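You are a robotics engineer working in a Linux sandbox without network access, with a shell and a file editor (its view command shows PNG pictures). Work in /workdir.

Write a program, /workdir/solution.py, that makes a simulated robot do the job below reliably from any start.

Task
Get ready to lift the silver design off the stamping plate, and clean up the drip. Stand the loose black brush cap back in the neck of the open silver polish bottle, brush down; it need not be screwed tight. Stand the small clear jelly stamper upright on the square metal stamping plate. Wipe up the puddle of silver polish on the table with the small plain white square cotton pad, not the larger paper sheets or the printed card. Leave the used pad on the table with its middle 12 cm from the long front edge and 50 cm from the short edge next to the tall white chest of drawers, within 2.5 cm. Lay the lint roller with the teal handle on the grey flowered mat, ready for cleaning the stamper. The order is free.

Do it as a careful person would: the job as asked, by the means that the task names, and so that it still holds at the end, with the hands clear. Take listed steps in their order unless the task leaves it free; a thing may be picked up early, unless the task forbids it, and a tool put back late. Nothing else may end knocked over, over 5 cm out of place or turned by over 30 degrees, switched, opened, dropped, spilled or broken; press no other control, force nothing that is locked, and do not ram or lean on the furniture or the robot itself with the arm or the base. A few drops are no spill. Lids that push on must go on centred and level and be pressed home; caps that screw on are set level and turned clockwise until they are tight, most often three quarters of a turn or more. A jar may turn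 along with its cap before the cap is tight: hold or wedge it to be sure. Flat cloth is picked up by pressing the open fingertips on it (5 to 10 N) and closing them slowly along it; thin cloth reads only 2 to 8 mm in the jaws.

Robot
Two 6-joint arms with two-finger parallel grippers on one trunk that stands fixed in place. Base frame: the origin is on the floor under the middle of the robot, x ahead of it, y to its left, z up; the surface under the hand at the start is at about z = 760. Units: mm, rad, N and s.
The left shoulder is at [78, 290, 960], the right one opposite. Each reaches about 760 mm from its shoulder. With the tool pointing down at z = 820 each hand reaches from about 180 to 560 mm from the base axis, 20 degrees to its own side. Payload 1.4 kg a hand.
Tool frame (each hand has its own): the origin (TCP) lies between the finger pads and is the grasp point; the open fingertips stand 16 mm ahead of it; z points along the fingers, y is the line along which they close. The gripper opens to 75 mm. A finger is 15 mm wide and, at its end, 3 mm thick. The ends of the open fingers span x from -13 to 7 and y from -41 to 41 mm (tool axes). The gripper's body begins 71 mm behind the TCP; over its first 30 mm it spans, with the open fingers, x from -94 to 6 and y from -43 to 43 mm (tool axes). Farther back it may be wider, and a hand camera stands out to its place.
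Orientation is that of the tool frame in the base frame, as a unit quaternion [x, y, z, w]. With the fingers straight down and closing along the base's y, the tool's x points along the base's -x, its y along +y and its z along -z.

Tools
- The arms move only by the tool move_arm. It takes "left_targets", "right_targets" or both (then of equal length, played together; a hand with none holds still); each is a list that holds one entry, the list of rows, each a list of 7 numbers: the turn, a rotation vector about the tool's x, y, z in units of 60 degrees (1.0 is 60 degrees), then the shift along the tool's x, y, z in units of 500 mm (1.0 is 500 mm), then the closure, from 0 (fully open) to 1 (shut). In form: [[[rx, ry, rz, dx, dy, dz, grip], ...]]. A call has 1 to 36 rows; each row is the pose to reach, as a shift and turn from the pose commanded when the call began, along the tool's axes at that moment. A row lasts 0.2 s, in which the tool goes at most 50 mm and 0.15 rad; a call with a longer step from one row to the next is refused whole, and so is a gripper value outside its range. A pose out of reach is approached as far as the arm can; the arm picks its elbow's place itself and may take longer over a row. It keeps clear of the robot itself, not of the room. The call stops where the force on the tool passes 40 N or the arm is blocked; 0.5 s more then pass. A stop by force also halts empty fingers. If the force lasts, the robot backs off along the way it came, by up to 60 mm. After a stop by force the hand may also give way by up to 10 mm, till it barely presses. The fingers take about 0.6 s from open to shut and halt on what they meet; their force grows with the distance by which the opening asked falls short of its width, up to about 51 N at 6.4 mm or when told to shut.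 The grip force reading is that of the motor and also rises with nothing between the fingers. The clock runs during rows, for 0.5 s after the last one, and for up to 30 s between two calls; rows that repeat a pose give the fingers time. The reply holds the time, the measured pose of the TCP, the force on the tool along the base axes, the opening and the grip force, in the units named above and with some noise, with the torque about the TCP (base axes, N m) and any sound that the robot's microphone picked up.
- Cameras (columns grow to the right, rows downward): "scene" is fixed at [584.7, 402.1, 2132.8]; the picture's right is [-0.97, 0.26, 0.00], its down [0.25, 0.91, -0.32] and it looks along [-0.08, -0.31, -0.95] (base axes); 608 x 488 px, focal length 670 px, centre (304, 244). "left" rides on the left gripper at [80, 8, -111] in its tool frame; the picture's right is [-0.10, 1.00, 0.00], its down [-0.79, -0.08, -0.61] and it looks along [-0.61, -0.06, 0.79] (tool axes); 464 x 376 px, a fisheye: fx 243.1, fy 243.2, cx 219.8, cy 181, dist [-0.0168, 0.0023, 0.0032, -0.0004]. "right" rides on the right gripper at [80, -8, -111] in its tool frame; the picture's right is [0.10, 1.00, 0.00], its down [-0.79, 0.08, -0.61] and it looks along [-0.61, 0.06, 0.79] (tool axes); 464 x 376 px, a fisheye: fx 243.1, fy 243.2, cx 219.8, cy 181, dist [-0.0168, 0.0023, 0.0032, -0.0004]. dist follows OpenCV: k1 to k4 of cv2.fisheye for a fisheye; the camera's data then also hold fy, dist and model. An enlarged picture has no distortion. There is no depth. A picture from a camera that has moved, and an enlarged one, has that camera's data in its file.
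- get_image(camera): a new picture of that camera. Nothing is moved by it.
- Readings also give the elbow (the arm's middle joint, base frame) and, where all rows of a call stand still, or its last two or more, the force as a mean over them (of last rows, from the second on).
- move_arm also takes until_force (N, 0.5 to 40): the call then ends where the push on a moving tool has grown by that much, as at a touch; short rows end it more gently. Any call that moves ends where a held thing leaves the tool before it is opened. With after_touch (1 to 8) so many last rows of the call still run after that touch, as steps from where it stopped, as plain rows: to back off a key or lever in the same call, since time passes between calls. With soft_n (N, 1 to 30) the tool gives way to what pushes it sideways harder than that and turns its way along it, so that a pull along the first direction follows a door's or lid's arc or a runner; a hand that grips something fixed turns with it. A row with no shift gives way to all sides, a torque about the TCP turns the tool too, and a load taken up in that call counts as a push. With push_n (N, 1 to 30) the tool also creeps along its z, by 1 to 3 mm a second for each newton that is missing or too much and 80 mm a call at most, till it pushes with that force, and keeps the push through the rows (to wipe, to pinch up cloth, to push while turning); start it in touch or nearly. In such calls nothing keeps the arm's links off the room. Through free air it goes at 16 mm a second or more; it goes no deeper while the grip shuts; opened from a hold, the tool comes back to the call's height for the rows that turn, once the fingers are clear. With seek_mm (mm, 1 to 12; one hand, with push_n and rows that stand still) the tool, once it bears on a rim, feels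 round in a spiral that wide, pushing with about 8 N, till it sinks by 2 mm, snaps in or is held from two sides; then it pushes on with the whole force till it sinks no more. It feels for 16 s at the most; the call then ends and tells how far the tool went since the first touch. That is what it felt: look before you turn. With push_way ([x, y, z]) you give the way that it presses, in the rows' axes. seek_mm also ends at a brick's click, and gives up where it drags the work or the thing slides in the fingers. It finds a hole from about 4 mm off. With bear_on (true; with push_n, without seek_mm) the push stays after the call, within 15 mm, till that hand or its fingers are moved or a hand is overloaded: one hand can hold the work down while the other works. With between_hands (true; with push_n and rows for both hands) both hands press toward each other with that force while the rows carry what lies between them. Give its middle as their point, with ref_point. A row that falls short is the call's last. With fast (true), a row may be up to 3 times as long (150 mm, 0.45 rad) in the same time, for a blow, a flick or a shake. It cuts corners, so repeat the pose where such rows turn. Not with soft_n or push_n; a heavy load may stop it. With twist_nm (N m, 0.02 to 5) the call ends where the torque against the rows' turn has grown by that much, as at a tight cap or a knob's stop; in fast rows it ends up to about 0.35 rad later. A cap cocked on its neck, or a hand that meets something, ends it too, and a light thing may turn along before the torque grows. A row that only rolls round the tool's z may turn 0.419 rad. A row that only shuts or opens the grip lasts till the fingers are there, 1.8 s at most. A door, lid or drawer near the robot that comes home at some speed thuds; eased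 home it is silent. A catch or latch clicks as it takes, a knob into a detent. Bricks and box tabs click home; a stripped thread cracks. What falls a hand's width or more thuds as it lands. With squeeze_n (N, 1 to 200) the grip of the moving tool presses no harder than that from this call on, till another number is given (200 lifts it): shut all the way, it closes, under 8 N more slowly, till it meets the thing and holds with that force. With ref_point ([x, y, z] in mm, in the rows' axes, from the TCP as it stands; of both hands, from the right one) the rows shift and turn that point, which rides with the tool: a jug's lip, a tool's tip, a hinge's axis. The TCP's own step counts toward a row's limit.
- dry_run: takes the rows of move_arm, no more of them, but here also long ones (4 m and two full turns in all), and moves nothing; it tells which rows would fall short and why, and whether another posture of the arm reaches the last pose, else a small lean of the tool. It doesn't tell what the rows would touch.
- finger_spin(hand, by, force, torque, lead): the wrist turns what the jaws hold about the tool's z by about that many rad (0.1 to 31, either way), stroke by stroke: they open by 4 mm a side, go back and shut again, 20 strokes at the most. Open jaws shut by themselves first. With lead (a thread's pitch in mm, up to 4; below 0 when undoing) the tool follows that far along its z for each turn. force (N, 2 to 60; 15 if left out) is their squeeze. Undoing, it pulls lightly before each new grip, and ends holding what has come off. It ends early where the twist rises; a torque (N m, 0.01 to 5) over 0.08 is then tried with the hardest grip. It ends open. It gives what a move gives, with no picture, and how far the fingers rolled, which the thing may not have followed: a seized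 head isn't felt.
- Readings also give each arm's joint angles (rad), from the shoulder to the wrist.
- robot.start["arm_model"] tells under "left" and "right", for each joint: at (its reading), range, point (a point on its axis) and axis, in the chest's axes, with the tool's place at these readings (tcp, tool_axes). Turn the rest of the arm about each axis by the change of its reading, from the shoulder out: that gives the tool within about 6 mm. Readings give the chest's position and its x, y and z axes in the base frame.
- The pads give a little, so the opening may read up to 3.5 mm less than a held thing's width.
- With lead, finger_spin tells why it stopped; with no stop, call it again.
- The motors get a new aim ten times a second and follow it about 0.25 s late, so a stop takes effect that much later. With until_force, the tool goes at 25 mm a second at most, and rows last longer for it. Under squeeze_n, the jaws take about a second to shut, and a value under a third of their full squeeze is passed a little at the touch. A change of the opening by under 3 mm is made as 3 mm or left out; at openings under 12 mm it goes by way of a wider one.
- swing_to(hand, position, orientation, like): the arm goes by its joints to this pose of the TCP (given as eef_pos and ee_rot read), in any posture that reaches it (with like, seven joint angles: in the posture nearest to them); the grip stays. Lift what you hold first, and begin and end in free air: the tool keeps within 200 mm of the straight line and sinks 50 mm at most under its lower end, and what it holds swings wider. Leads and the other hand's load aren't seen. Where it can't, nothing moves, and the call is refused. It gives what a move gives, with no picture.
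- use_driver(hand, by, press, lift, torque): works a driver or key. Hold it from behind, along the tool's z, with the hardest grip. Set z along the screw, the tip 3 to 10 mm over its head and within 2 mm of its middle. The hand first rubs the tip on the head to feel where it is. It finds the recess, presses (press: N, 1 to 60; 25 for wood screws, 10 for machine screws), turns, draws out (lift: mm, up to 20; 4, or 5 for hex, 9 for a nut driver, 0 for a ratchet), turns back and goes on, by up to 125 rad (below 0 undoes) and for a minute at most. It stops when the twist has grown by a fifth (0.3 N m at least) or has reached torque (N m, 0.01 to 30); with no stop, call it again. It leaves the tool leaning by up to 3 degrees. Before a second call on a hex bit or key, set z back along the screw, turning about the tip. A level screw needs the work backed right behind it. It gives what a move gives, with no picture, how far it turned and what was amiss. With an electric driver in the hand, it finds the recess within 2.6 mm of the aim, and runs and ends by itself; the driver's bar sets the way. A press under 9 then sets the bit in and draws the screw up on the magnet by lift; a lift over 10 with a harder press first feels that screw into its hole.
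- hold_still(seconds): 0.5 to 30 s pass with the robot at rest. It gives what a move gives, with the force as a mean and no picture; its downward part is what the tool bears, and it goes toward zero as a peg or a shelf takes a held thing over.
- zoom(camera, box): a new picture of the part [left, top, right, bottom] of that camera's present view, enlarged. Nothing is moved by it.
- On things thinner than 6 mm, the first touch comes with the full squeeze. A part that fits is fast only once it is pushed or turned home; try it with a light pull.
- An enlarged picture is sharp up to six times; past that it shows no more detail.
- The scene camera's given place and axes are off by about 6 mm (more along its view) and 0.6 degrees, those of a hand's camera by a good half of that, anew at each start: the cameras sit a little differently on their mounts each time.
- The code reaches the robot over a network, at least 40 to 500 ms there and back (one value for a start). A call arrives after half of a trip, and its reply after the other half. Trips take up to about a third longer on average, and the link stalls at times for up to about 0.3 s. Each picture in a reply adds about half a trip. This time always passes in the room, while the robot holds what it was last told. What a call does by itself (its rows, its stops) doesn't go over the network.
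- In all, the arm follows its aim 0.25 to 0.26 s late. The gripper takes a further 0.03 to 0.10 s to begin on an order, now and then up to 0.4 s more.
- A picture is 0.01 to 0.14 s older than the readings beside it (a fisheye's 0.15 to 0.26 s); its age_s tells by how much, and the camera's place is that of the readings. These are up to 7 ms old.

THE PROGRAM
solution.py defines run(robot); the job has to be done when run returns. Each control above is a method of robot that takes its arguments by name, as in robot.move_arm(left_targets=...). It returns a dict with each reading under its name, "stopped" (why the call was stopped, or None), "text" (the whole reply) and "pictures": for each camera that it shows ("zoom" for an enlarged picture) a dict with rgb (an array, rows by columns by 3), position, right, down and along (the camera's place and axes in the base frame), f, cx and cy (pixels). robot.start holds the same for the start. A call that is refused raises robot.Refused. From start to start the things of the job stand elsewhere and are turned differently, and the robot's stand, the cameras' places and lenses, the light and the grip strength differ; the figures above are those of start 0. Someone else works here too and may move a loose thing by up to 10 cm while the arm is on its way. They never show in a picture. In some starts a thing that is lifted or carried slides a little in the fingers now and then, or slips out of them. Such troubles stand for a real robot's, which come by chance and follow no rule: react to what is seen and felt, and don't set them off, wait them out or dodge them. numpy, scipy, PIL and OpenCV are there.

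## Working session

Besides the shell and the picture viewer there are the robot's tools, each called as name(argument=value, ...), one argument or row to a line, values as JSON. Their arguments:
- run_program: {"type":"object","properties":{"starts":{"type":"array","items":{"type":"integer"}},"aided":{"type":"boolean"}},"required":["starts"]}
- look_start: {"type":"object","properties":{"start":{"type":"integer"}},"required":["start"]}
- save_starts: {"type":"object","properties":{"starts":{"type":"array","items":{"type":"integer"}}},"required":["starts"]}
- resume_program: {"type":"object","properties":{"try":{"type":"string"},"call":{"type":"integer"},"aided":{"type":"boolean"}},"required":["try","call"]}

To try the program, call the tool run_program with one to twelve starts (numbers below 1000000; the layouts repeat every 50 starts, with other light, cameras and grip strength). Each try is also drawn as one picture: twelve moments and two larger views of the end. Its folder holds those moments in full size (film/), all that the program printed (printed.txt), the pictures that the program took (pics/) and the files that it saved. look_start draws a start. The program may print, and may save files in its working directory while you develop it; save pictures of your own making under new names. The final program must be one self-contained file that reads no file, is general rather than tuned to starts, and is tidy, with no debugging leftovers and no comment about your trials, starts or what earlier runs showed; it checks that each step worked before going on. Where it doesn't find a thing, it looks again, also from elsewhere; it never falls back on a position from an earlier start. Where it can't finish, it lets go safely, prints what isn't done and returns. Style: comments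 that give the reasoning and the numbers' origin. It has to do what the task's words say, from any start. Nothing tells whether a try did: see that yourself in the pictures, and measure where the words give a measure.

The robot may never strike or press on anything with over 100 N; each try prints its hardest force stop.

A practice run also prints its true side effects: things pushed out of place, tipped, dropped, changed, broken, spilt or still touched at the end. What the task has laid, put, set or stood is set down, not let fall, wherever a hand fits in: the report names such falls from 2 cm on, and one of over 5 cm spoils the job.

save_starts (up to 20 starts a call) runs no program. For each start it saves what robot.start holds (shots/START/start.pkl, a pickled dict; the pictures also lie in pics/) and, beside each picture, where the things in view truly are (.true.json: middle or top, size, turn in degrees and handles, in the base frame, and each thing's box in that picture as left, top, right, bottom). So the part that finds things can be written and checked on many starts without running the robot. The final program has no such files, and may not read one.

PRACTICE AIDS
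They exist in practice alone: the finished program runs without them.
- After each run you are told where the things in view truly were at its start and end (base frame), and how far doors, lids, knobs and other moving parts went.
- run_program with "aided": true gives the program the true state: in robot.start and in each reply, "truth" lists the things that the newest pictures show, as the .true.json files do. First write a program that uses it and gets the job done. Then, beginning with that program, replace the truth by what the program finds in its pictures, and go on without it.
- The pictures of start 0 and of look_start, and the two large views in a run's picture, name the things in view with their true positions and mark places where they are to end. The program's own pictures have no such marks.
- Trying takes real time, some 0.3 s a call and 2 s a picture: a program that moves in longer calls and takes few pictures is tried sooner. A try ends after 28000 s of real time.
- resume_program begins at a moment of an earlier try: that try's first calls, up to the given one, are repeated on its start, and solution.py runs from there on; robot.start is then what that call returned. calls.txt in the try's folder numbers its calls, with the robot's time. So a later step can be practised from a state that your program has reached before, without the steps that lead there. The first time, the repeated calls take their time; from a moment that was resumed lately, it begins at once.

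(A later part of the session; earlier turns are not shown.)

run_program(
  starts=[1],
  aided=true,
)

```text
start 1: the program ran to its end; ended at 211 s after 199 calls; force stops 0; side effects: none; picture: runs/011_start1/film.png
truly, at the start (base frame, mm): polish brush cap middle [591.0, 35.0, 770.0], turned 32.0 degrees; silver stamping polish middle [506.0, 38.0, 785.0], turned 76.0 degrees; jelly stamper middle [612.0, 233.0, 784.0], turned 47.0 degrees; penguin stamping plate middle [589.0, 62.0, 762.0], turned 126.0 degrees; cotton pad middle [350.0, -100.0, 761.0], its own corners [[319.0, -77.0, 761.0], [327.0, -131.0, 761.0], [381.0, -123.0, 761.0], [373.0, -69.0, 761.0]], 100% lying open; table front strip top [305.0, 50.0, 760.0], turned -90.0 degrees; lint roller middle [381.0, 378.0, 783.0], turned -129.0 degrees; flowered work mat middle [598.0, 50.0, 761.0], turned -90.0 degrees; practice nail on the grey stand middle [483.0, 165.0, 778.0], turned -78.0 degrees; sticky roll middle [349.0, 338.0, 783.0], turned to -0.0 degrees (shut 0.0, open 360.0); practice nail on the white stand middle [490.0, 220.0, 778.0], turned -95.0 degrees; polish brush cap middle [505.0, -205.0, 798.0], turned -115.0 degrees; blue stamping polish middle [505.0, -205.0, 783.0], turned -115.0 degrees; practice nail on the pink stand middle [500.0, 305.0, 777.0], turned -86.0 degrees; practice nail on the black stand middle [550.0, 225.0, 778.0], turned -104.0 degrees; polish brush cap middle [515.0, -265.0, 798.0], turned -101.0 degrees
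truly, at the end (base frame, mm): polish brush cap middle [591.0, 35.0, 770.0], turned 32.0 degrees; silver stamping polish middle [506.0, 38.0, 785.0], turned 76.0 degrees; jelly stamper middle [612.0, 233.0, 784.0], turned 47.0 degrees; penguin stamping plate middle [589.0, 62.0, 762.0], turned 126.0 degrees; cotton pad middle [350.0, -100.0, 761.0], its own corners [[319.0, -77.0, 761.0], [327.0, -131.0, 761.0], [381.0, -123.0, 761.0], [373.0, -69.0, 761.0]], 100% lying open; table front strip top [305.0, 50.0, 760.0], turned -90.0 degrees; lint roller middle [381.0, 378.0, 783.0], turned -129.0 degrees; flowered work mat middle [598.0, 50.0, 761.0], turned -90.0 degrees; polish brush cap middle [505.0, -205.0, 798.0], turned -115.0 degrees; polish brush cap middle [575.0, -210.0, 798.0], turned -87.0 degrees; blue stamping polish middle [505.0, -205.0, 783.0], turned -115.0 degrees; black stamping polish middle [575.0, -210.0, 783.0], turned -87.0 degrees; polish brush cap middle [515.0, -265.0, 798.0], turned -101.0 degrees; polish brush cap middle [585.0, -270.0, 798.0], turned -73.0 degrees; white stamping polish middle [515.0, -265.0, 783.0], turned -101.0 degrees; dispenser lid middle [688.0, -225.0, 858.0], turned to 0.0 degrees (shut 0.0, open 125.0)
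truly, parts that move: sticky roll turns from 0 (shut) to 360 (open) degrees: -0 at the start, -0 to -0 on the way, -0 at the end; dispenser lid turns from 0 (shut) to 125 (open) degrees: 0 at the start, 0 to 0 on the way, 0 at the end
```

```bash
cd /workdir; python t5.py 011_start1
```

```text
[1.1 1.1 1.  1.1 1.2 1.1 1.1 1.1 1.1 1.1 1.1 1.1 1.1 1.1 1.1 1.1 1.1 1.2
 1.1 1.1 1.  1.1 1.1 1.1 1.1 0.8 0.8 0.8 0.8 0.8 0.8 0.8 0.9 0.8 0.8 0.8
 0.8 0.8 0.8 0.8]
```

View /workdir/v/a.png

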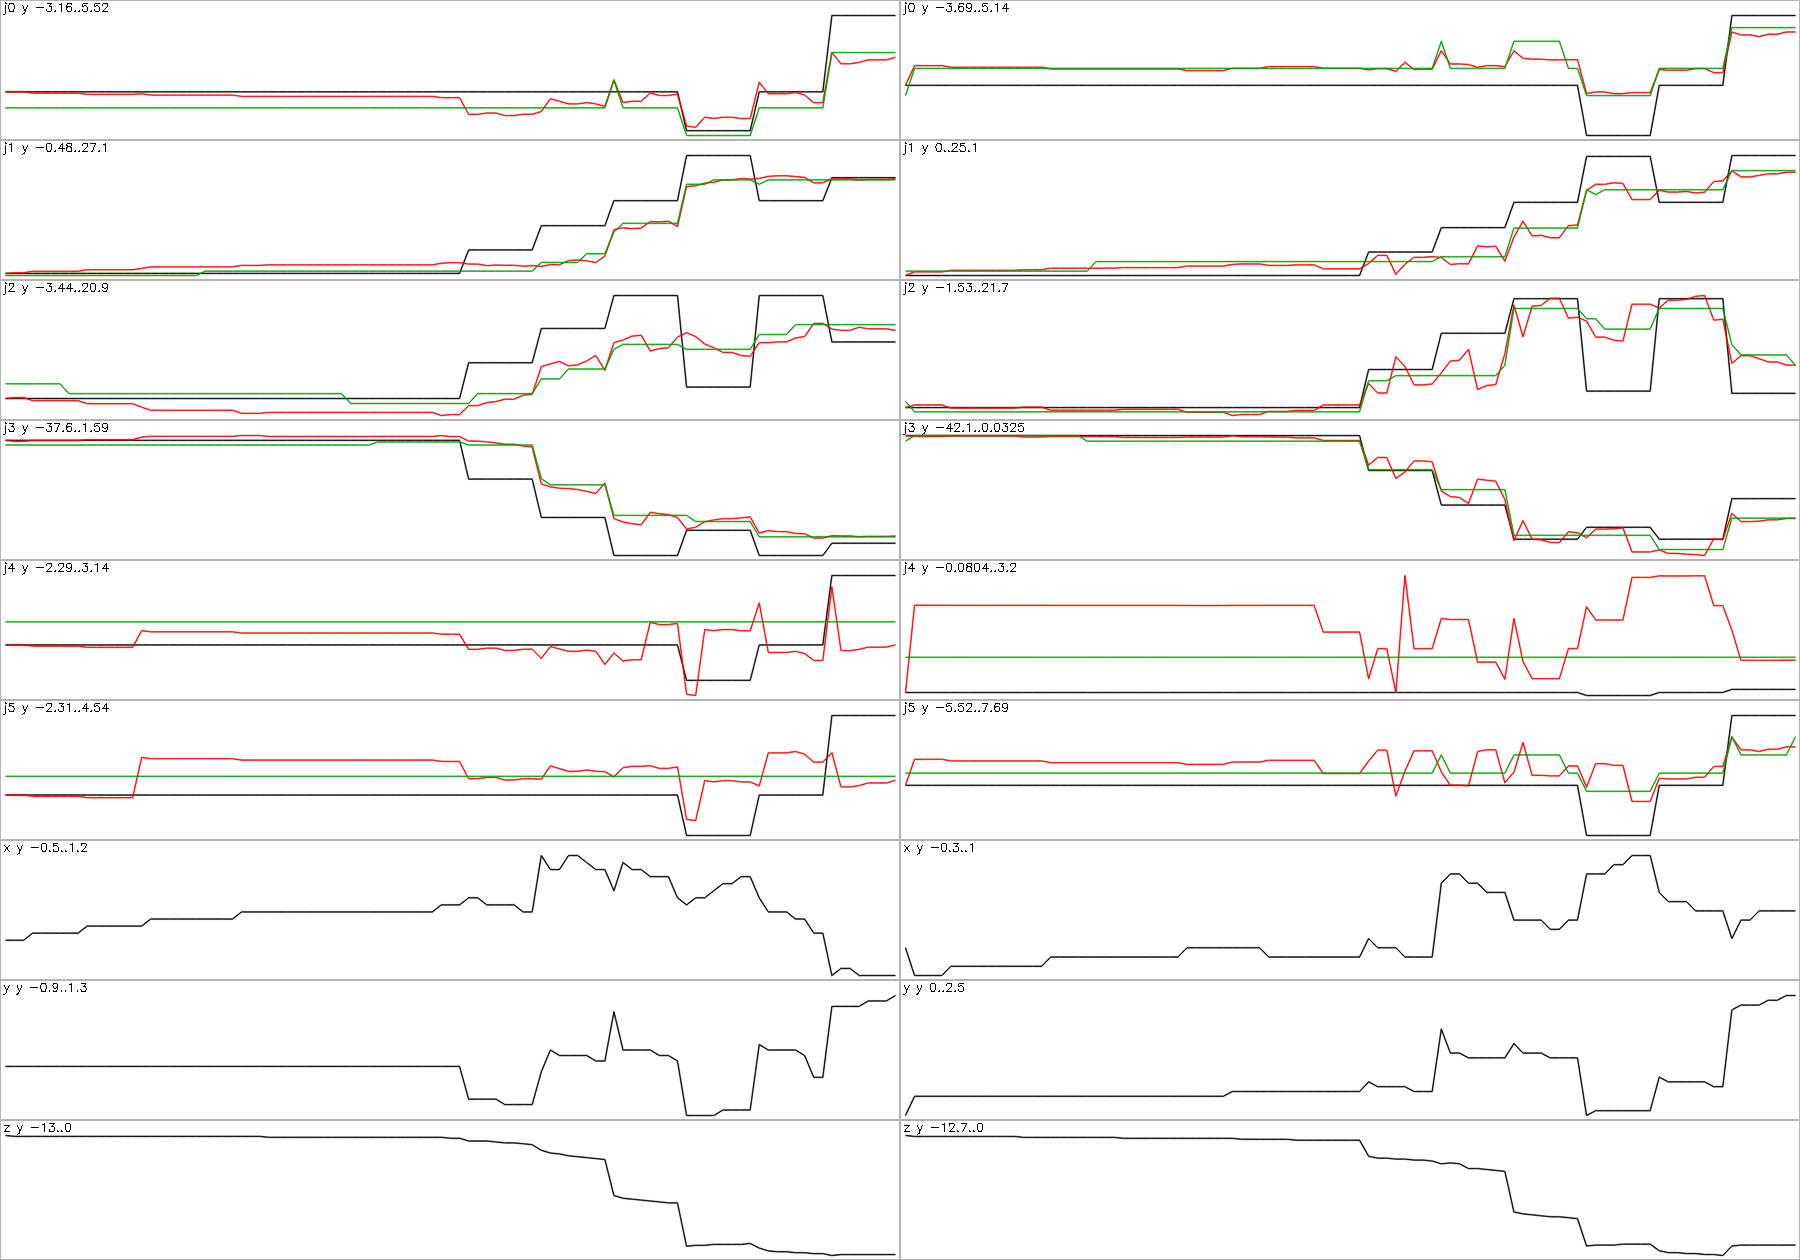

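```bash
cd /workdir; cat > t5.py <<'E'
from tools import *
import dev
M=dev.load()
from scipy.optimize import least_squares
np.set_printoptions(precision=2,suppress=True,linewidth=170)
def play(a,w,c,x0):
    x=x0;o=[]
    for v in a:
        x=np.clip(x,v+c-w,v+c+w);o.append(x)
    return np.array(o)
for s in (4,1):
    R=dev.Replay(f'010_start{s}');a=M.Arm(R,'right')
    L=pickle.load(open(f'runs/010_start{s}/log.pkl','rb'));A,R1,R2,QC,sh=(np.array(x) for x in zip(*L))
    for sl in (slice(0,60),slice(130,190)):
        k=np.isfinite(QC[sl,0]);Y=QC[sl];pY,RY=a.forward(np.nan_to_num(Y))
        def err(v):
            q=play(A[sl],v[:6],v[6:],Y[k][0]);p,Rr=a.forward(q)
            return np.concatenate([(p-pY)[k],60*M.rotvec(Rr@RY.transpose(0,2,1))[k]],1).ravel()
        f=least_squares(err,np.r_[[.005]*6,np.nanmean(Y-A[sl],0)],x_scale=.001)
        print(s,k.sum(),'w',f.x[:6]*1000,'res',f.fun.reshape(-1,6).std(0))
E
python t5.py
```

```text
4 60 w [ 5.46 12.3   5.8   2.36  5.25  2.67] res [0.76 0.76 1.25 0.17 0.18 0.18]
4 60 w [  6.91  13.21   2.62 -37.87   6.83   3.94] res [0.75 0.52 1.28 0.25 0.2  0.13]
1 60 w [ 6.17 12.86  5.62  2.31  4.49  5.34] res [0.95 0.75 1.17 0.18 0.22 0.12]
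1 60 w [ 7.2  14.64  1.27  1.52  9.7   7.13] res [0.65 0.5  1.03 0.25 0.24 0.13]
```

```bash
cd /workdir; cat > t6.py <<'E'
import dev,pickle,exp1,numpy as np
from exp1 import *
R=dev.Replay('009_start4');out={}
old=Arm.enlarged
def enl(self,*a,**k):
    v=old(self,*a,**k);out[R.n]=dict(v.__dict__,pose=self.pose(),mount=self.mount,side=self.side,width=self.width(),err=self.errors.copy());return v
Arm.enlarged=enl
dev.Rec=lambda r:r
try: exp1.run(R)
except dev.End as e: print('end',e)
pickle.dump(out,open('v/009views.pkl','wb'));print(list(out))
E
time python t6.py | tail -15; python - <<'E'
import sys;sys.path.insert(0,'/workdir')
import dev
for t in dev.calls('009_start4')[0][2]['truth'][:9]: print(t)
E
```

```text
held [-16.47   0.92  24.45] [-78.87   0.03  61.48]
w 14.8
None 14.8
hover 4.594622764859432 123
True
42 None [ 1.71 -6.3   4.38] [1.9, 1.4, -0.7] 137
36 None [ 1.07 -7.36 10.84] [-0.1, -1.3, -1.6] 147
30 None [ 1.25 -7.77 17.13] [0.2, -1.2, -0.4] 157
22 None [ 1.47 -7.76 24.8 ] [1.1, -0.2, 0.7] 167
14 None [ 1.28 -8.03 32.54] [1.9, -0.3, -0.2] 177
7 stopped in row 1 (right hand): the force on the tool changed by as much as was asked (forearm on the other arm); the commanded pose now lies on the row's line, as far along as the tool got [ 5.46 -4.73 21.92] [-1.2, -3.4, 3.3] 187
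0 None [ 5.21 -4.96 27.55] [-1.4, -3.0, 3.4] 197
None
[('polish brush cap', [610.0, -173.0, 769.0], 90), ('silver stamping polish', [530.0, -147.0, 785.0], 0)]
[2, 5, 55, 98, 100, 102, 124, 128, 138, 148, 158, 168, 178, 188, 198, 199, 201, 203, 206]
{'name': 'polish brush cap', 'centre': [591.0, -15.0, 770.0], 'size': [16.0, 16.0, 61.0], 'yaw': 32.0, 'tilt': 90, 'foot_top_z': [762.0, 778.0]}
{'name': 'silver stamping polish', 'centre': [530.0, -147.0, 785.0], 'size': [28.0, 28.0, 47.0], 'yaw': -17.0, 'tilt': 0, 'foot_top_z': [761.0, 808.0]}
{'name': 'jelly stamper', 'centre': [720.0, 177.0, 784.0], 'size': [34.0, 34.0, 46.0], 'yaw': 75.0, 'tilt': 0, 'foot_top_z': [761.0, 807.0]}
{'name': 'penguin stamping plate', 'centre': [589.0, 12.0, 762.0], 'size': [60.0, 60.0, 1.0], 'yaw': 126.0, 'tilt': 0, 'foot_top_z': [761.0, 762.0]}
{'name': 'cotton pad', 'centre': [350.0, -150.0, 761.0], 'corners': [[381.0, -173.0, 761.0], [373.0, -119.0, 761.0], [319.0, -127.0, 761.0], [327.0, -181.0, 761.0]], 'top_z': 761.0, 'own_corners': [[319.0, -127.0, 761.0], [327.0, -181.0, 761.0], [381.0, -173.0, 761.0], [373.0, -119.0, 761.0]], 'lies_open': 1.0}
{'name': 'table front strip', 'top': [305.0, 0.0, 760.0], 'size': [1200.0, 240.0], 'yaw': -90.0}
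{'name': 'lint roller', 'centre': [358.0, 186.0, 783.0], 'size': [213.0, 32.0, 24.0], 'yaw': 73.0, 'tilt': 0, 'foot_top_z': [771.0, 795.0]}
{'name': 'flowered work mat', 'centre': [598.0, 0.0, 761.0], 'size': [420.0, 285.0, 1.0], 'yaw': -90.0, 'tilt': 0, 'foot_top_z': [760.0, 761.0]}
{'name': 'sticky roll', 'centre': [373.0, 236.0, 783.0], 'moves': 'turns', 'axis': [0.3, 0.96, 0.0], 'pivot': [358.0, 187.0, 783.0], 'now': -0.0, 'shut_open': [0.0, 360.0]}
real	0m29.697s
user	0m30.144s
sys	0m0.392s
```

```bash
cd /workdir; cat > src/b_outline.py <<'E'


# ---------------------------------------------------------------- outlines

class Edges:
    """The edges of a view, faint and strong alike, against which outlines are scored."""

    def __init__(self, view, blur):
        self.view = view
        shade = cv2.GaussianBlur(np.log(view.rgb.astype(np.float32) + 12), (0, 0), blur)
        gy, gx = np.gradient(shade * blur, axis=(0, 1))
        field = np.dstack([(gx * gx - gy * gy).mean(2), (2 * gx * gy).mean(2)])  # doubled angles
        energy = cv2.GaussianBlur((gx * gx + gy * gy).mean(2), (0, 0), 2 * blur)
        grain = 4 * np.percentile(energy, 15)
        self.field = field / (2 * energy + grain + 1e-4)[..., None]

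    def along(self, line):
        """For lines (..., points, 3): about 1 where a piece follows an edge, -1 across one."""
        uv = self.view.pixels(line).astype(np.float32)
        t = unit(uv[..., 1:, :] - uv[..., :-1, :] + np.float32(1e-6))
        middle = (uv[..., 1:, :] + uv[..., :-1, :]) / 2
        field = lookup(self.field, middle)
        return (t[..., 1] ** 2 - t[..., 0] ** 2) * field[..., 0] - 2 * t[..., 0] * t[..., 1] * field[..., 1]

    def score(self, lines):
        return np.concatenate([self.along(line) for line in lines], -1).mean(-1)


def lookup(image, uv):
    """Values of an image at any number of places; zero outside of it."""
    flat = uv.reshape(-1, 2).astype(np.float32)
    padded = np.pad(flat, ((0, -len(flat) % 512), (0, 0))).reshape(-1, 512, 2)
    values = cv2.remap(image, padded, None, cv2.INTER_LINEAR)
    return values.reshape(-1, *image.shape[2:])[:len(flat)].reshape(uv.shape[:-1] + image.shape[2:])


def search(score, start, reach, step, halvings=0):
    """The parameters within reach of start that score best, on a grid and then on finer ones."""
    best, reach, step = (np.array(a, float) for a in (start, reach, step))
    counts = np.round(reach / step).astype(int)
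    for _ in range(halvings + 1):
        tried = best + np.stack(combinations(*(np.arange(-n, n + 1) for n in counts)), -1) * step
        scores = np.concatenate([score(part) for part in np.array_split(tried, len(tried) // 3000 + 1)])
        best, step, counts = tried[scores.argmax()], step / 2, np.minimum(counts, 2)
    return best, scores.max()


def arc(centre, axis, radius, eye, first=-np.pi, last=np.pi, count=33):
    """Part of a circle round an axis; the angles count from the side that faces the eye."""
    side = unit(np.cross(axis, eye - centre) + 1e-9)
    near = np.cross(side, axis)
    angles = np.linspace(first, last, count)[:, None]
    return centre[..., None, :] + radius * (np.cos(angles) * near[..., None, :] + np.sin(angles) * side[..., None, :])


def flanks(a, b, radius, eye, count=9):
    """The two straight outlines of a cylinder from a to b."""
    axis = unit(b - a)
    away = np.cross(axis, eye - a) + 1e-9
    distance = np.linalg.norm(away, axis=-1, keepdims=True)
    side, toward = away / distance, np.minimum(radius / distance, 1)
    line = a[..., None, :] + np.linspace(0, 1, count)[:, None] * (b - a)[..., None, :]
    return [line + radius * (toward * np.cross(side, axis) + s * np.sqrt(1 - toward ** 2) * side)[..., None, :]
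            for s in (1, -1)]
E
cat >> tools.py <<'E'

def draw(view,lines,im=None,col=(255,0,0),scale=2):
    im=cv2.resize(view.rgb,None,fx=scale,fy=scale,interpolation=cv2.INTER_CUBIC) if im is None else im
    for l in lines:
        for u in (view.pixels(l).reshape(-1,2)+.5)*scale-.5:
            if np.abs(u).max()<5000: cv2.circle(im,tuple(int(x) for x in np.round(u*16)),16,col,-1,cv2.LINE_AA,4)
    return im
def mk(M,d):
    v=M.View.__new__(M.View);v.__dict__.update(d);return v
def bright(im,g=.6): return np.uint8(255*(im/255.)**g)
E
cat > t7.py <<'E'
from tools import *
import dev,time;M=dev.load();globals().update(M.__dict__)
np.set_printoptions(precision=2,suppress=True,linewidth=170)
V={k:mk(M,d) for k,d in pickle.load(open('v/009views.pkl','rb')).items()}
ims=[]
def cap(top,axis,eye,r=8,L=33,r2=8):
    return [arc(top,axis,r,eye),arc(top+L*axis,axis,r2,eye,-1.3,1.3,13)]+flanks(top,top+L*axis,r,eye)
for n in (55,98):
    v=V[n]
    def lines(x): 
        a=heading(x[...,2]);t=np.stack([x[...,0],x[...,1],770+0*x[...,0]],-1);return cap(t,a,v.C)
    x=[555.7,-28,np.radians(25)]
    t0=time.time();x,s=search(lambda x:Edges(v,3).score(lines(x)),x,[6,6,.2],[1,1,.04]);E=Edges(v,1.2);x,s=search(lambda x:E.score(lines(x)),x,[1,1,.04],[.5,.5,.02],3)
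    print(n,x,np.degrees(x[2]),s,time.time()-t0)
    v.rgb=bright(v.rgb);ims.append(draw(v,lines(x)))
v=V[124];E=Edges(v,1.2);print(v.pose[0])
for z,r in ((808,6.5),(808,4.3),(793,14),(761,14)):
    def lines(x): return [arc(np.stack([x[...,0],x[...,1],z+0*x[...,0]],-1),UP,1,v.C)*x[...,2,None,None]+(1-x[...,2,None,None])*np.stack([x[...,0],x[...,1],z+0*x[...,0]],-1)[...,None,:]]
    x,s=search(lambda x:E.score(lines(x)),[522.6,-147.1,r],[3,3,1],[.25,.25,.25],2);print(z,x,s)
    im=draw(v,lines(x),None if r==6.5 else im)
ims.append(im);ims.append(cv2.resize(np.uint8(np.clip(np.linalg.norm(E.field,axis=2)*200,0,255)),None,fx=2,fy=2))
save('v/a.png',grid(ims,2))
E
python t7.py
```

```text
55 [554.83 -27.81   0.44] 25.143239448782705 0.48587063 0.07923722267150879
98 [556.2  -27.     0.44] 25.0 0.5211867 0.06569242477416992
[ 517.67 -141.44  870.76]
808 [ 521.79 -146.35    5.69] 0.5305352
808 [ 522.04 -146.85    4.24] 0.5037255
793 [ 520.85 -146.85   12.94] 0.34182483
761 [ 522.16 -148.54   14.25] 0.30917662Traceback (most recent call last):
  File "/workdir/t7.py", line 22, in <module>
    save('v/a.png',grid(ims,2))
                   ~~~~^^^^^^^
TypeError: grid() missing 1 required positional argument: 'step'
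```

View /workdir/v/a.png

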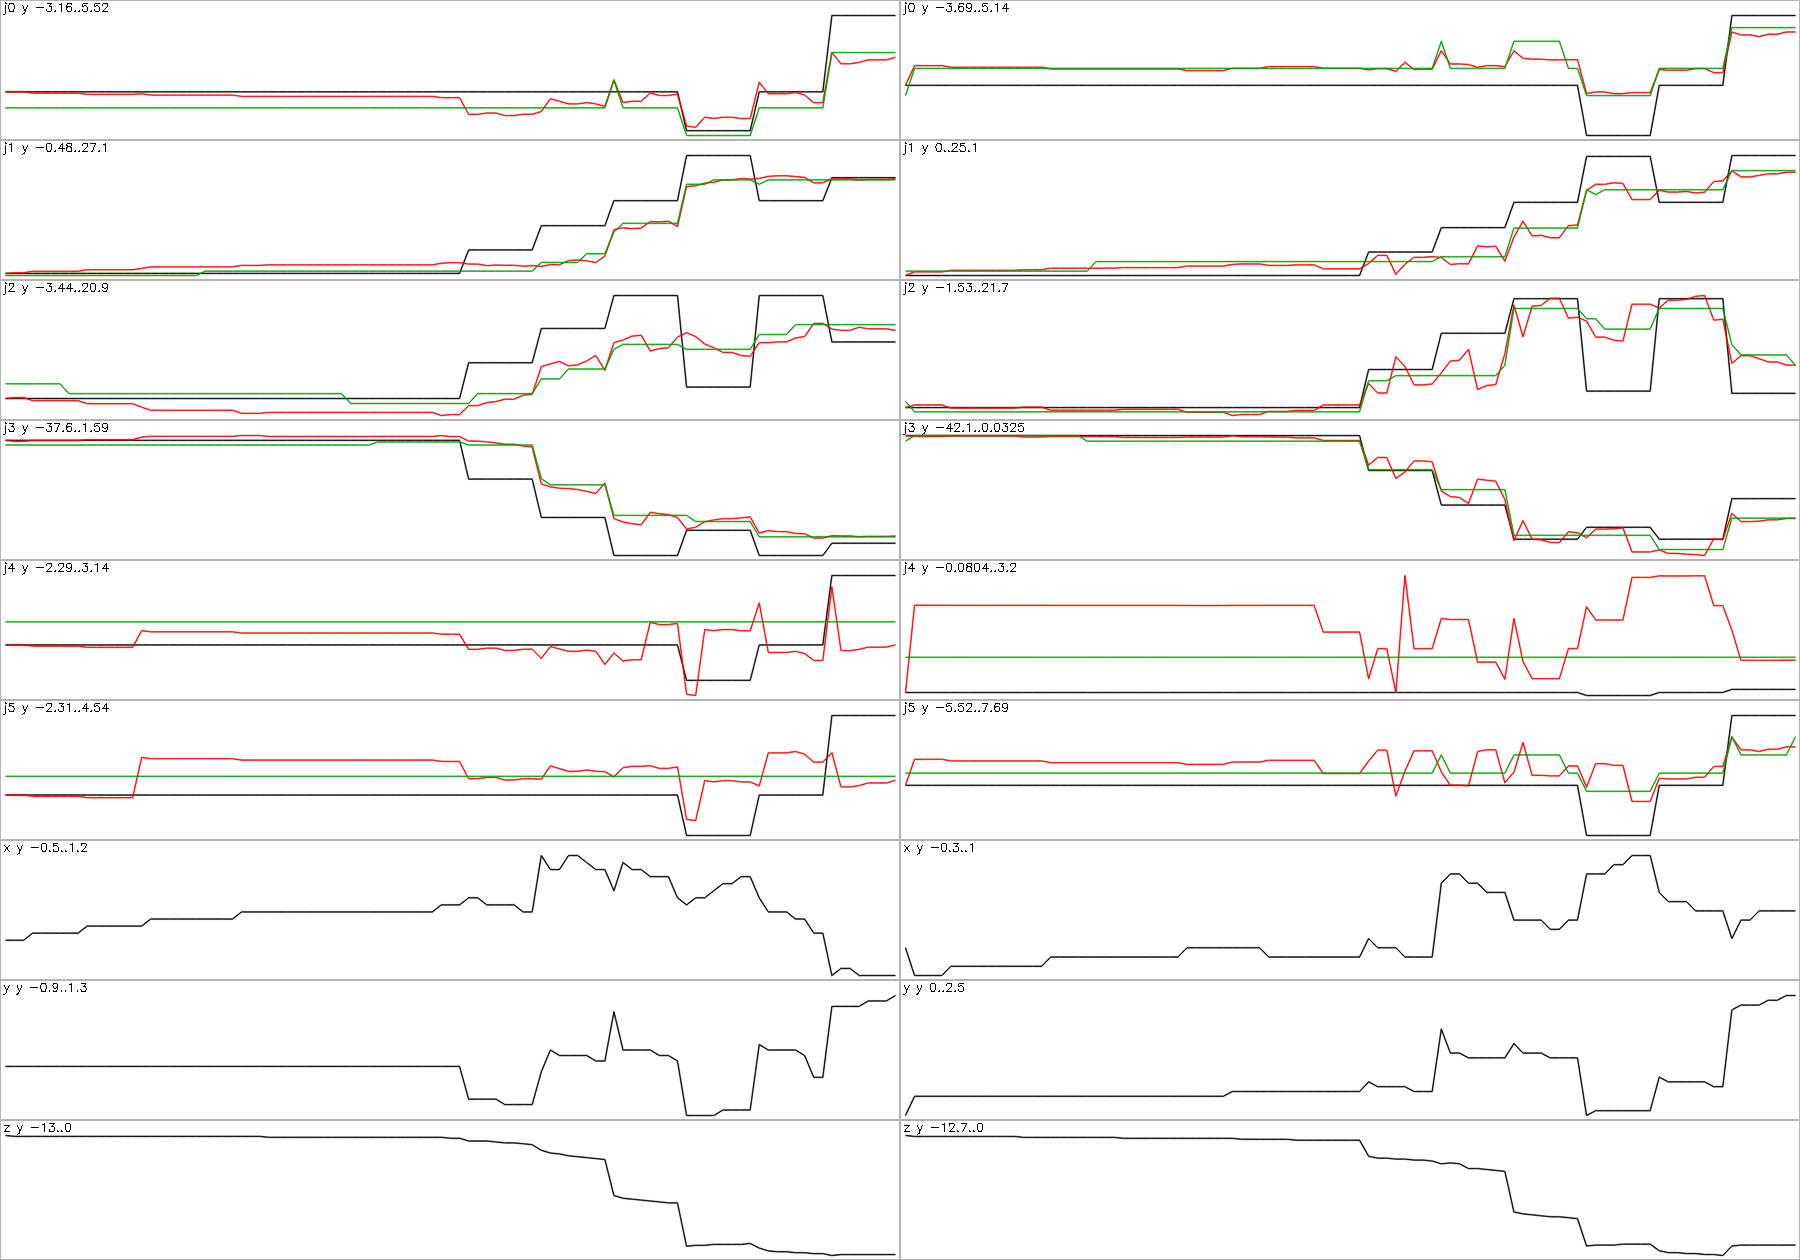

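```bash
cd /workdir; cat >> tools.py <<'E'
tile=grid
import os
if os.path.exists('/workdir/v/a.png') and os.getcwd()=='/workdir': os.remove('/workdir/v/a.png')
E
sed -i 's/grid(ims/tile(ims/' t7.py; python t7.py >/dev/null
```

```text
(no output)
```

View /workdir/v/a.png

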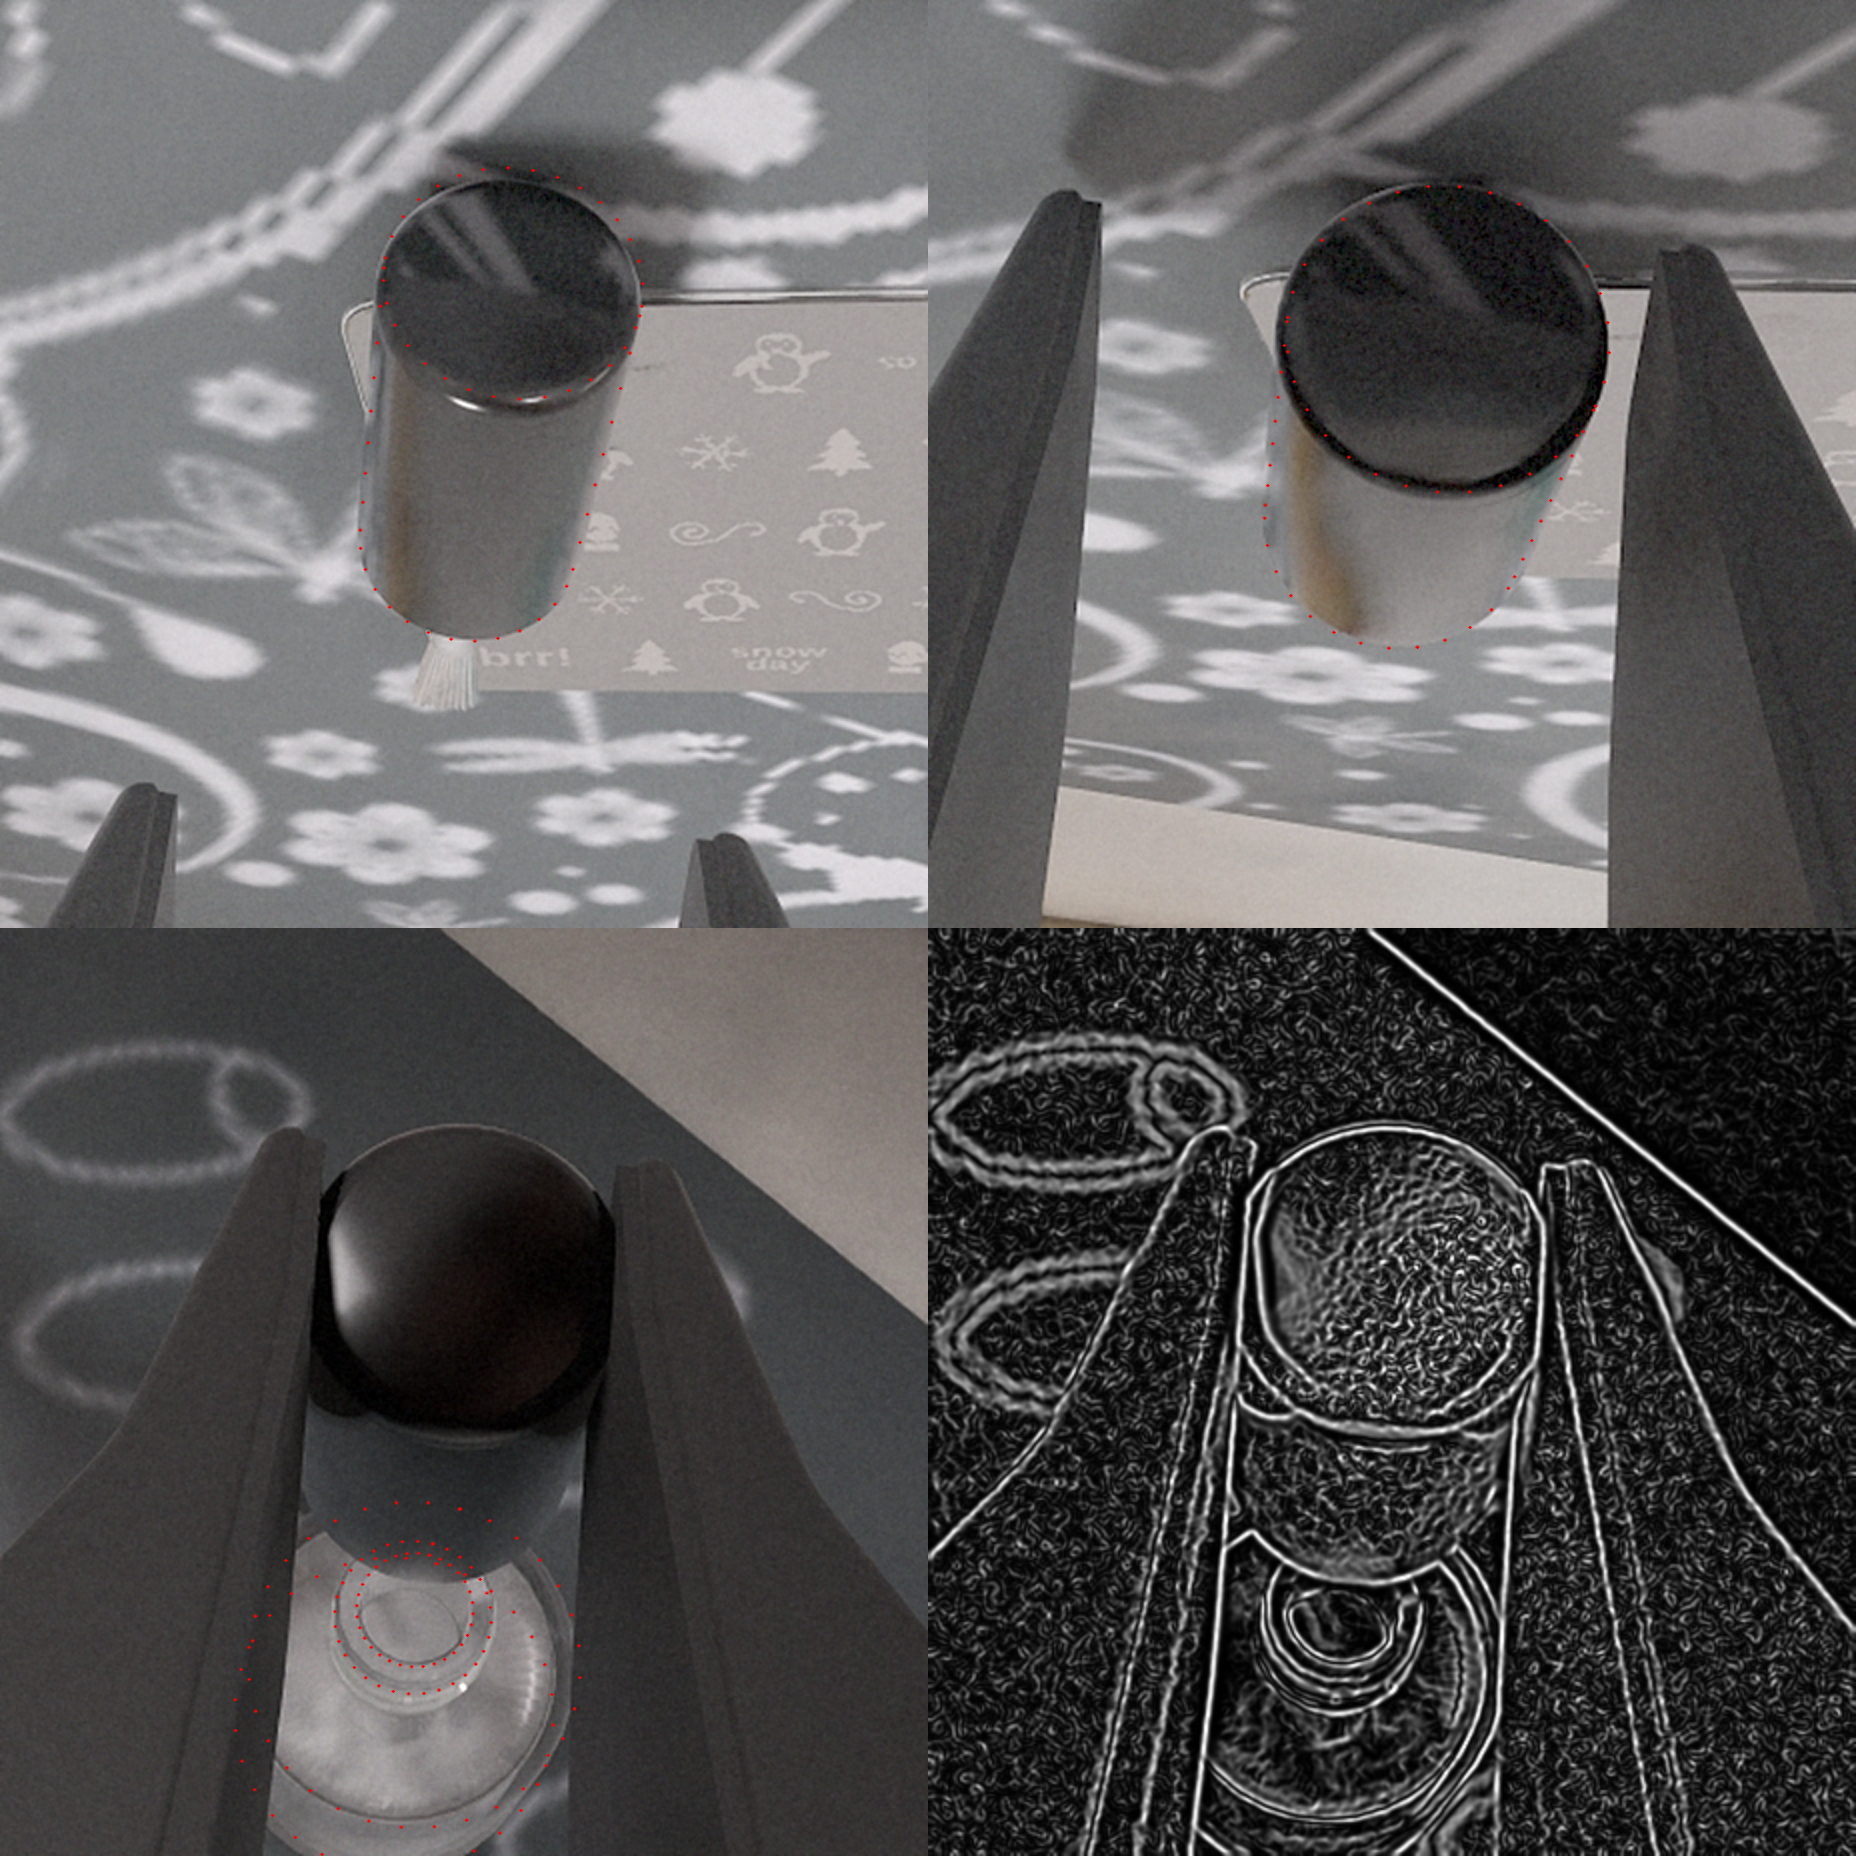

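```bash
cd /workdir; cat > t7.py <<'E'
from tools import *
import dev,time;M=dev.load();globals().update(M.__dict__)
np.set_printoptions(precision=2,suppress=True,linewidth=170)
V={k:mk(M,d) for k,d in pickle.load(open('v/009views.pkl','rb')).items()}
F=np.array([(-30,0,-14),(-25,0,-6),(-19,0,2),(-14,0,9),(-9,0,15.5),(6.5,0,15.5),(6.5,3,15.5),(6.5,3.5,9),(6.5,4.5,2),(6.5,6,-6),(6.5,9.5,-14),(6.5,13,-23)])
ims=[]
for n in (5,98,2):
    v=V[n];p,R=v.pose;v=v.placed(v.mount[0],R.T@v.R)
    def lines(x): 
        G=np.concatenate([np.linspace(a,b,4,endpoint=False) for a,b in zip(F[:-1],F[1:])])
        return [x[...,None,:]+(G+[0,v.width/2,0])*[1,s,1] for s in (1,-1)]
    E=Edges(v,3);x,s=search(lambda x:E.score(lines(x)),[0,0,0],[8,8,8],[1,1,1]);E=Edges(v,1.5);x,s=search(lambda x:E.score(lines(x)),x,[1,1,1],[.5,.5,.5],2)
    print(n,v.width,x,s)
    v.rgb=bright(v.rgb);im=draw(v,lines(x),scale=3)
    for s in (1,-1):
        u,w=(v.pixels(x+[6.5,s*(v.width/2+2),15.5])*3).astype(int);im2=np.pad(im,((300,300),(300,300),(0,0)));ims.append(im2[w+260:w+700,u+190:u+410])
save('v/a.png',tile(ims,6))
E
python t7.py
```

```text
5 75.1 [ 5.75 -2.   -5.62] 0.7240503
98 28.4 [ 6.25 -1.88 -6.25] 0.5083694
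2 75.1 [1.   2.88 1.  ] 0.711846
```

View /workdir/v/a.png

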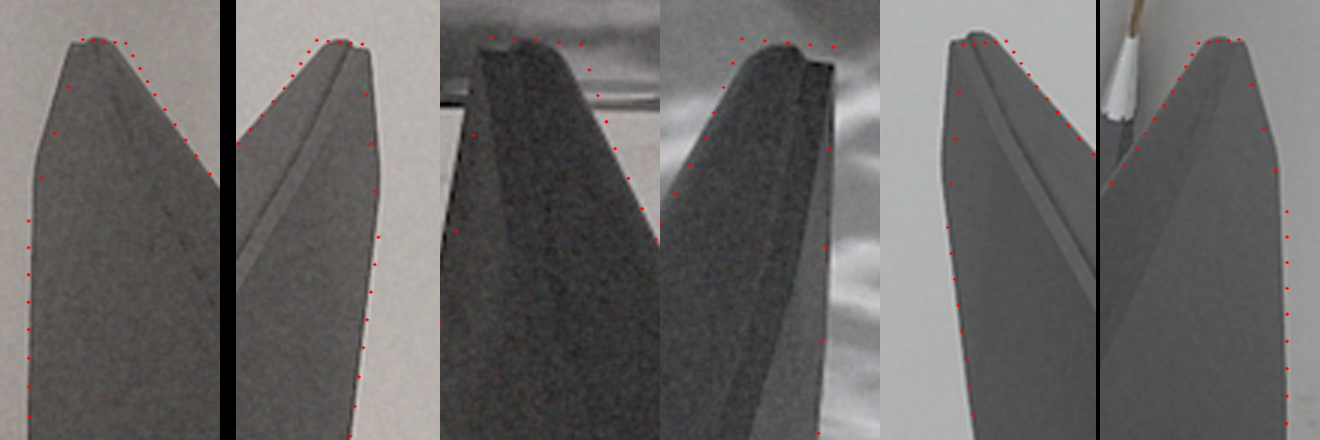

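```bash
cd /workdir; cat > t7.py <<'E'
from tools import *
import dev,time;M=dev.load();globals().update(M.__dict__)
from scipy.optimize import minimize
np.set_printoptions(precision=2,suppress=True,linewidth=170)
V={k:mk(M,d) for k,d in pickle.load(open('v/009views.pkl','rb')).items()}
D=[]
for n,g in ((2,0),(5,1),(55,1),(98,1)):
    v=V[n];p,R=v.pose;D.append((v.placed(v.mount[0],R.T@v.R),v.width,g))
g=2
for run in ('010_start4','010_start1'):
    C=dev.calls(run)
    for n,side in ((2,'left'),(5,'right')):
        rp=dev.Replay(run);a=Arm(rp,side);v=View(dev.reply(run,n,C)['pictures']['zoom']);D.append((v.placed(*a.mount),C[n-1][2][side+'_width'],g));g+=1
Es=[[Edges(v,b) for v,_,_ in D] for b in (3,1.2)]
def shape(m): return np.array([(m[0],0,-14),(m[1],0,0),(m[2],0,15.5),(6.5,0,15.5),(6.5,m[3],m[4]),(6.5,m[5],m[6]),(6.5,m[7],4),(6.5,m[8],-8),(6.5,m[9],-16)])
def lines(x,F,w):
    G=np.concatenate([np.linspace(a,b,4,endpoint=False) for a,b in zip(F[:-1],F[1:])])
    return [x[...,None,:]+(G+[0,w/2,0])*[1,s,1] for s in (1,-1)]
m=np.array([-30,-20,-9,1.5,16,2.6,15,4,6.5,10.])
for it in range(4):
    X=[]
    for k,(v,w,g) in enumerate(D):
        x,s=search(lambda x:Es[0][k].score(lines(x,shape(m),w)),[0,0,0],[9,8,9],[1,1,1]);x,s=search(lambda x:Es[1][k].score(lines(x,shape(m),w)),x,[1,1,1],[.25,.25,.25],2);X.append(x)
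        if it==3: print(g,w,x,s)
    for E in Es: m=minimize(lambda m:-sum(E[k].score(lines(X[k],shape(m),D[k][1])) for k in range(len(D))),m,method='Nelder-Mead',options=dict(maxfev=1200,initial_simplex=m+np.r_[[np.zeros(10)],np.eye(10)*.5])).x
    print(m)
ims=[]
for k in (0,1,3):
    v,wd,g=D[k];v.rgb=bright(v.rgb);im=draw(v,lines(X[k],shape(m),wd),scale=3)
    for s in (1,-1):
        u,w=(v.pixels(X[k]+[6.5,s*(wd/2+2),15.5])*3).astype(int);im2=np.pad(im,((300,300),(300,300),(0,0)));ims.append(im2[w+260:w+700,u+190:u+410])
save('v/a.png',tile(ims,6))
E
python t7.py
```

```text
[-29.12 -20.48  -8.06   1.73  15.93   2.3   15.24   4.29   6.39   7.84]
[-29.03 -20.47  -8.03   1.88  15.84   2.32  15.13   4.31   6.42   7.88]
[-28.96 -20.52  -8.06   1.89  15.81   2.32  15.14   4.32   6.45   7.82]
0 75.1 [1.   2.81 1.94] 0.8000378
1 75.1 [ 5.56 -2.06 -5.25] 0.8427325
1 28.4 [ 6.38 -2.   -6.94] 0.33563337
1 28.4 [ 6.19 -1.88 -6.62] 0.54473764
2 75.1 [1.   2.81 1.94] 0.8001551
3 75.1 [ 5.56 -2.06 -5.25] 0.84273344
4 75.0 [-2.25 -1.    1.31] 0.876651
5 75.0 [-2.19  1.31 -4.19] 0.8525459
[-28.95 -20.53  -8.03   1.86  15.84   2.32  15.16   4.32   6.45   7.8 ]
```

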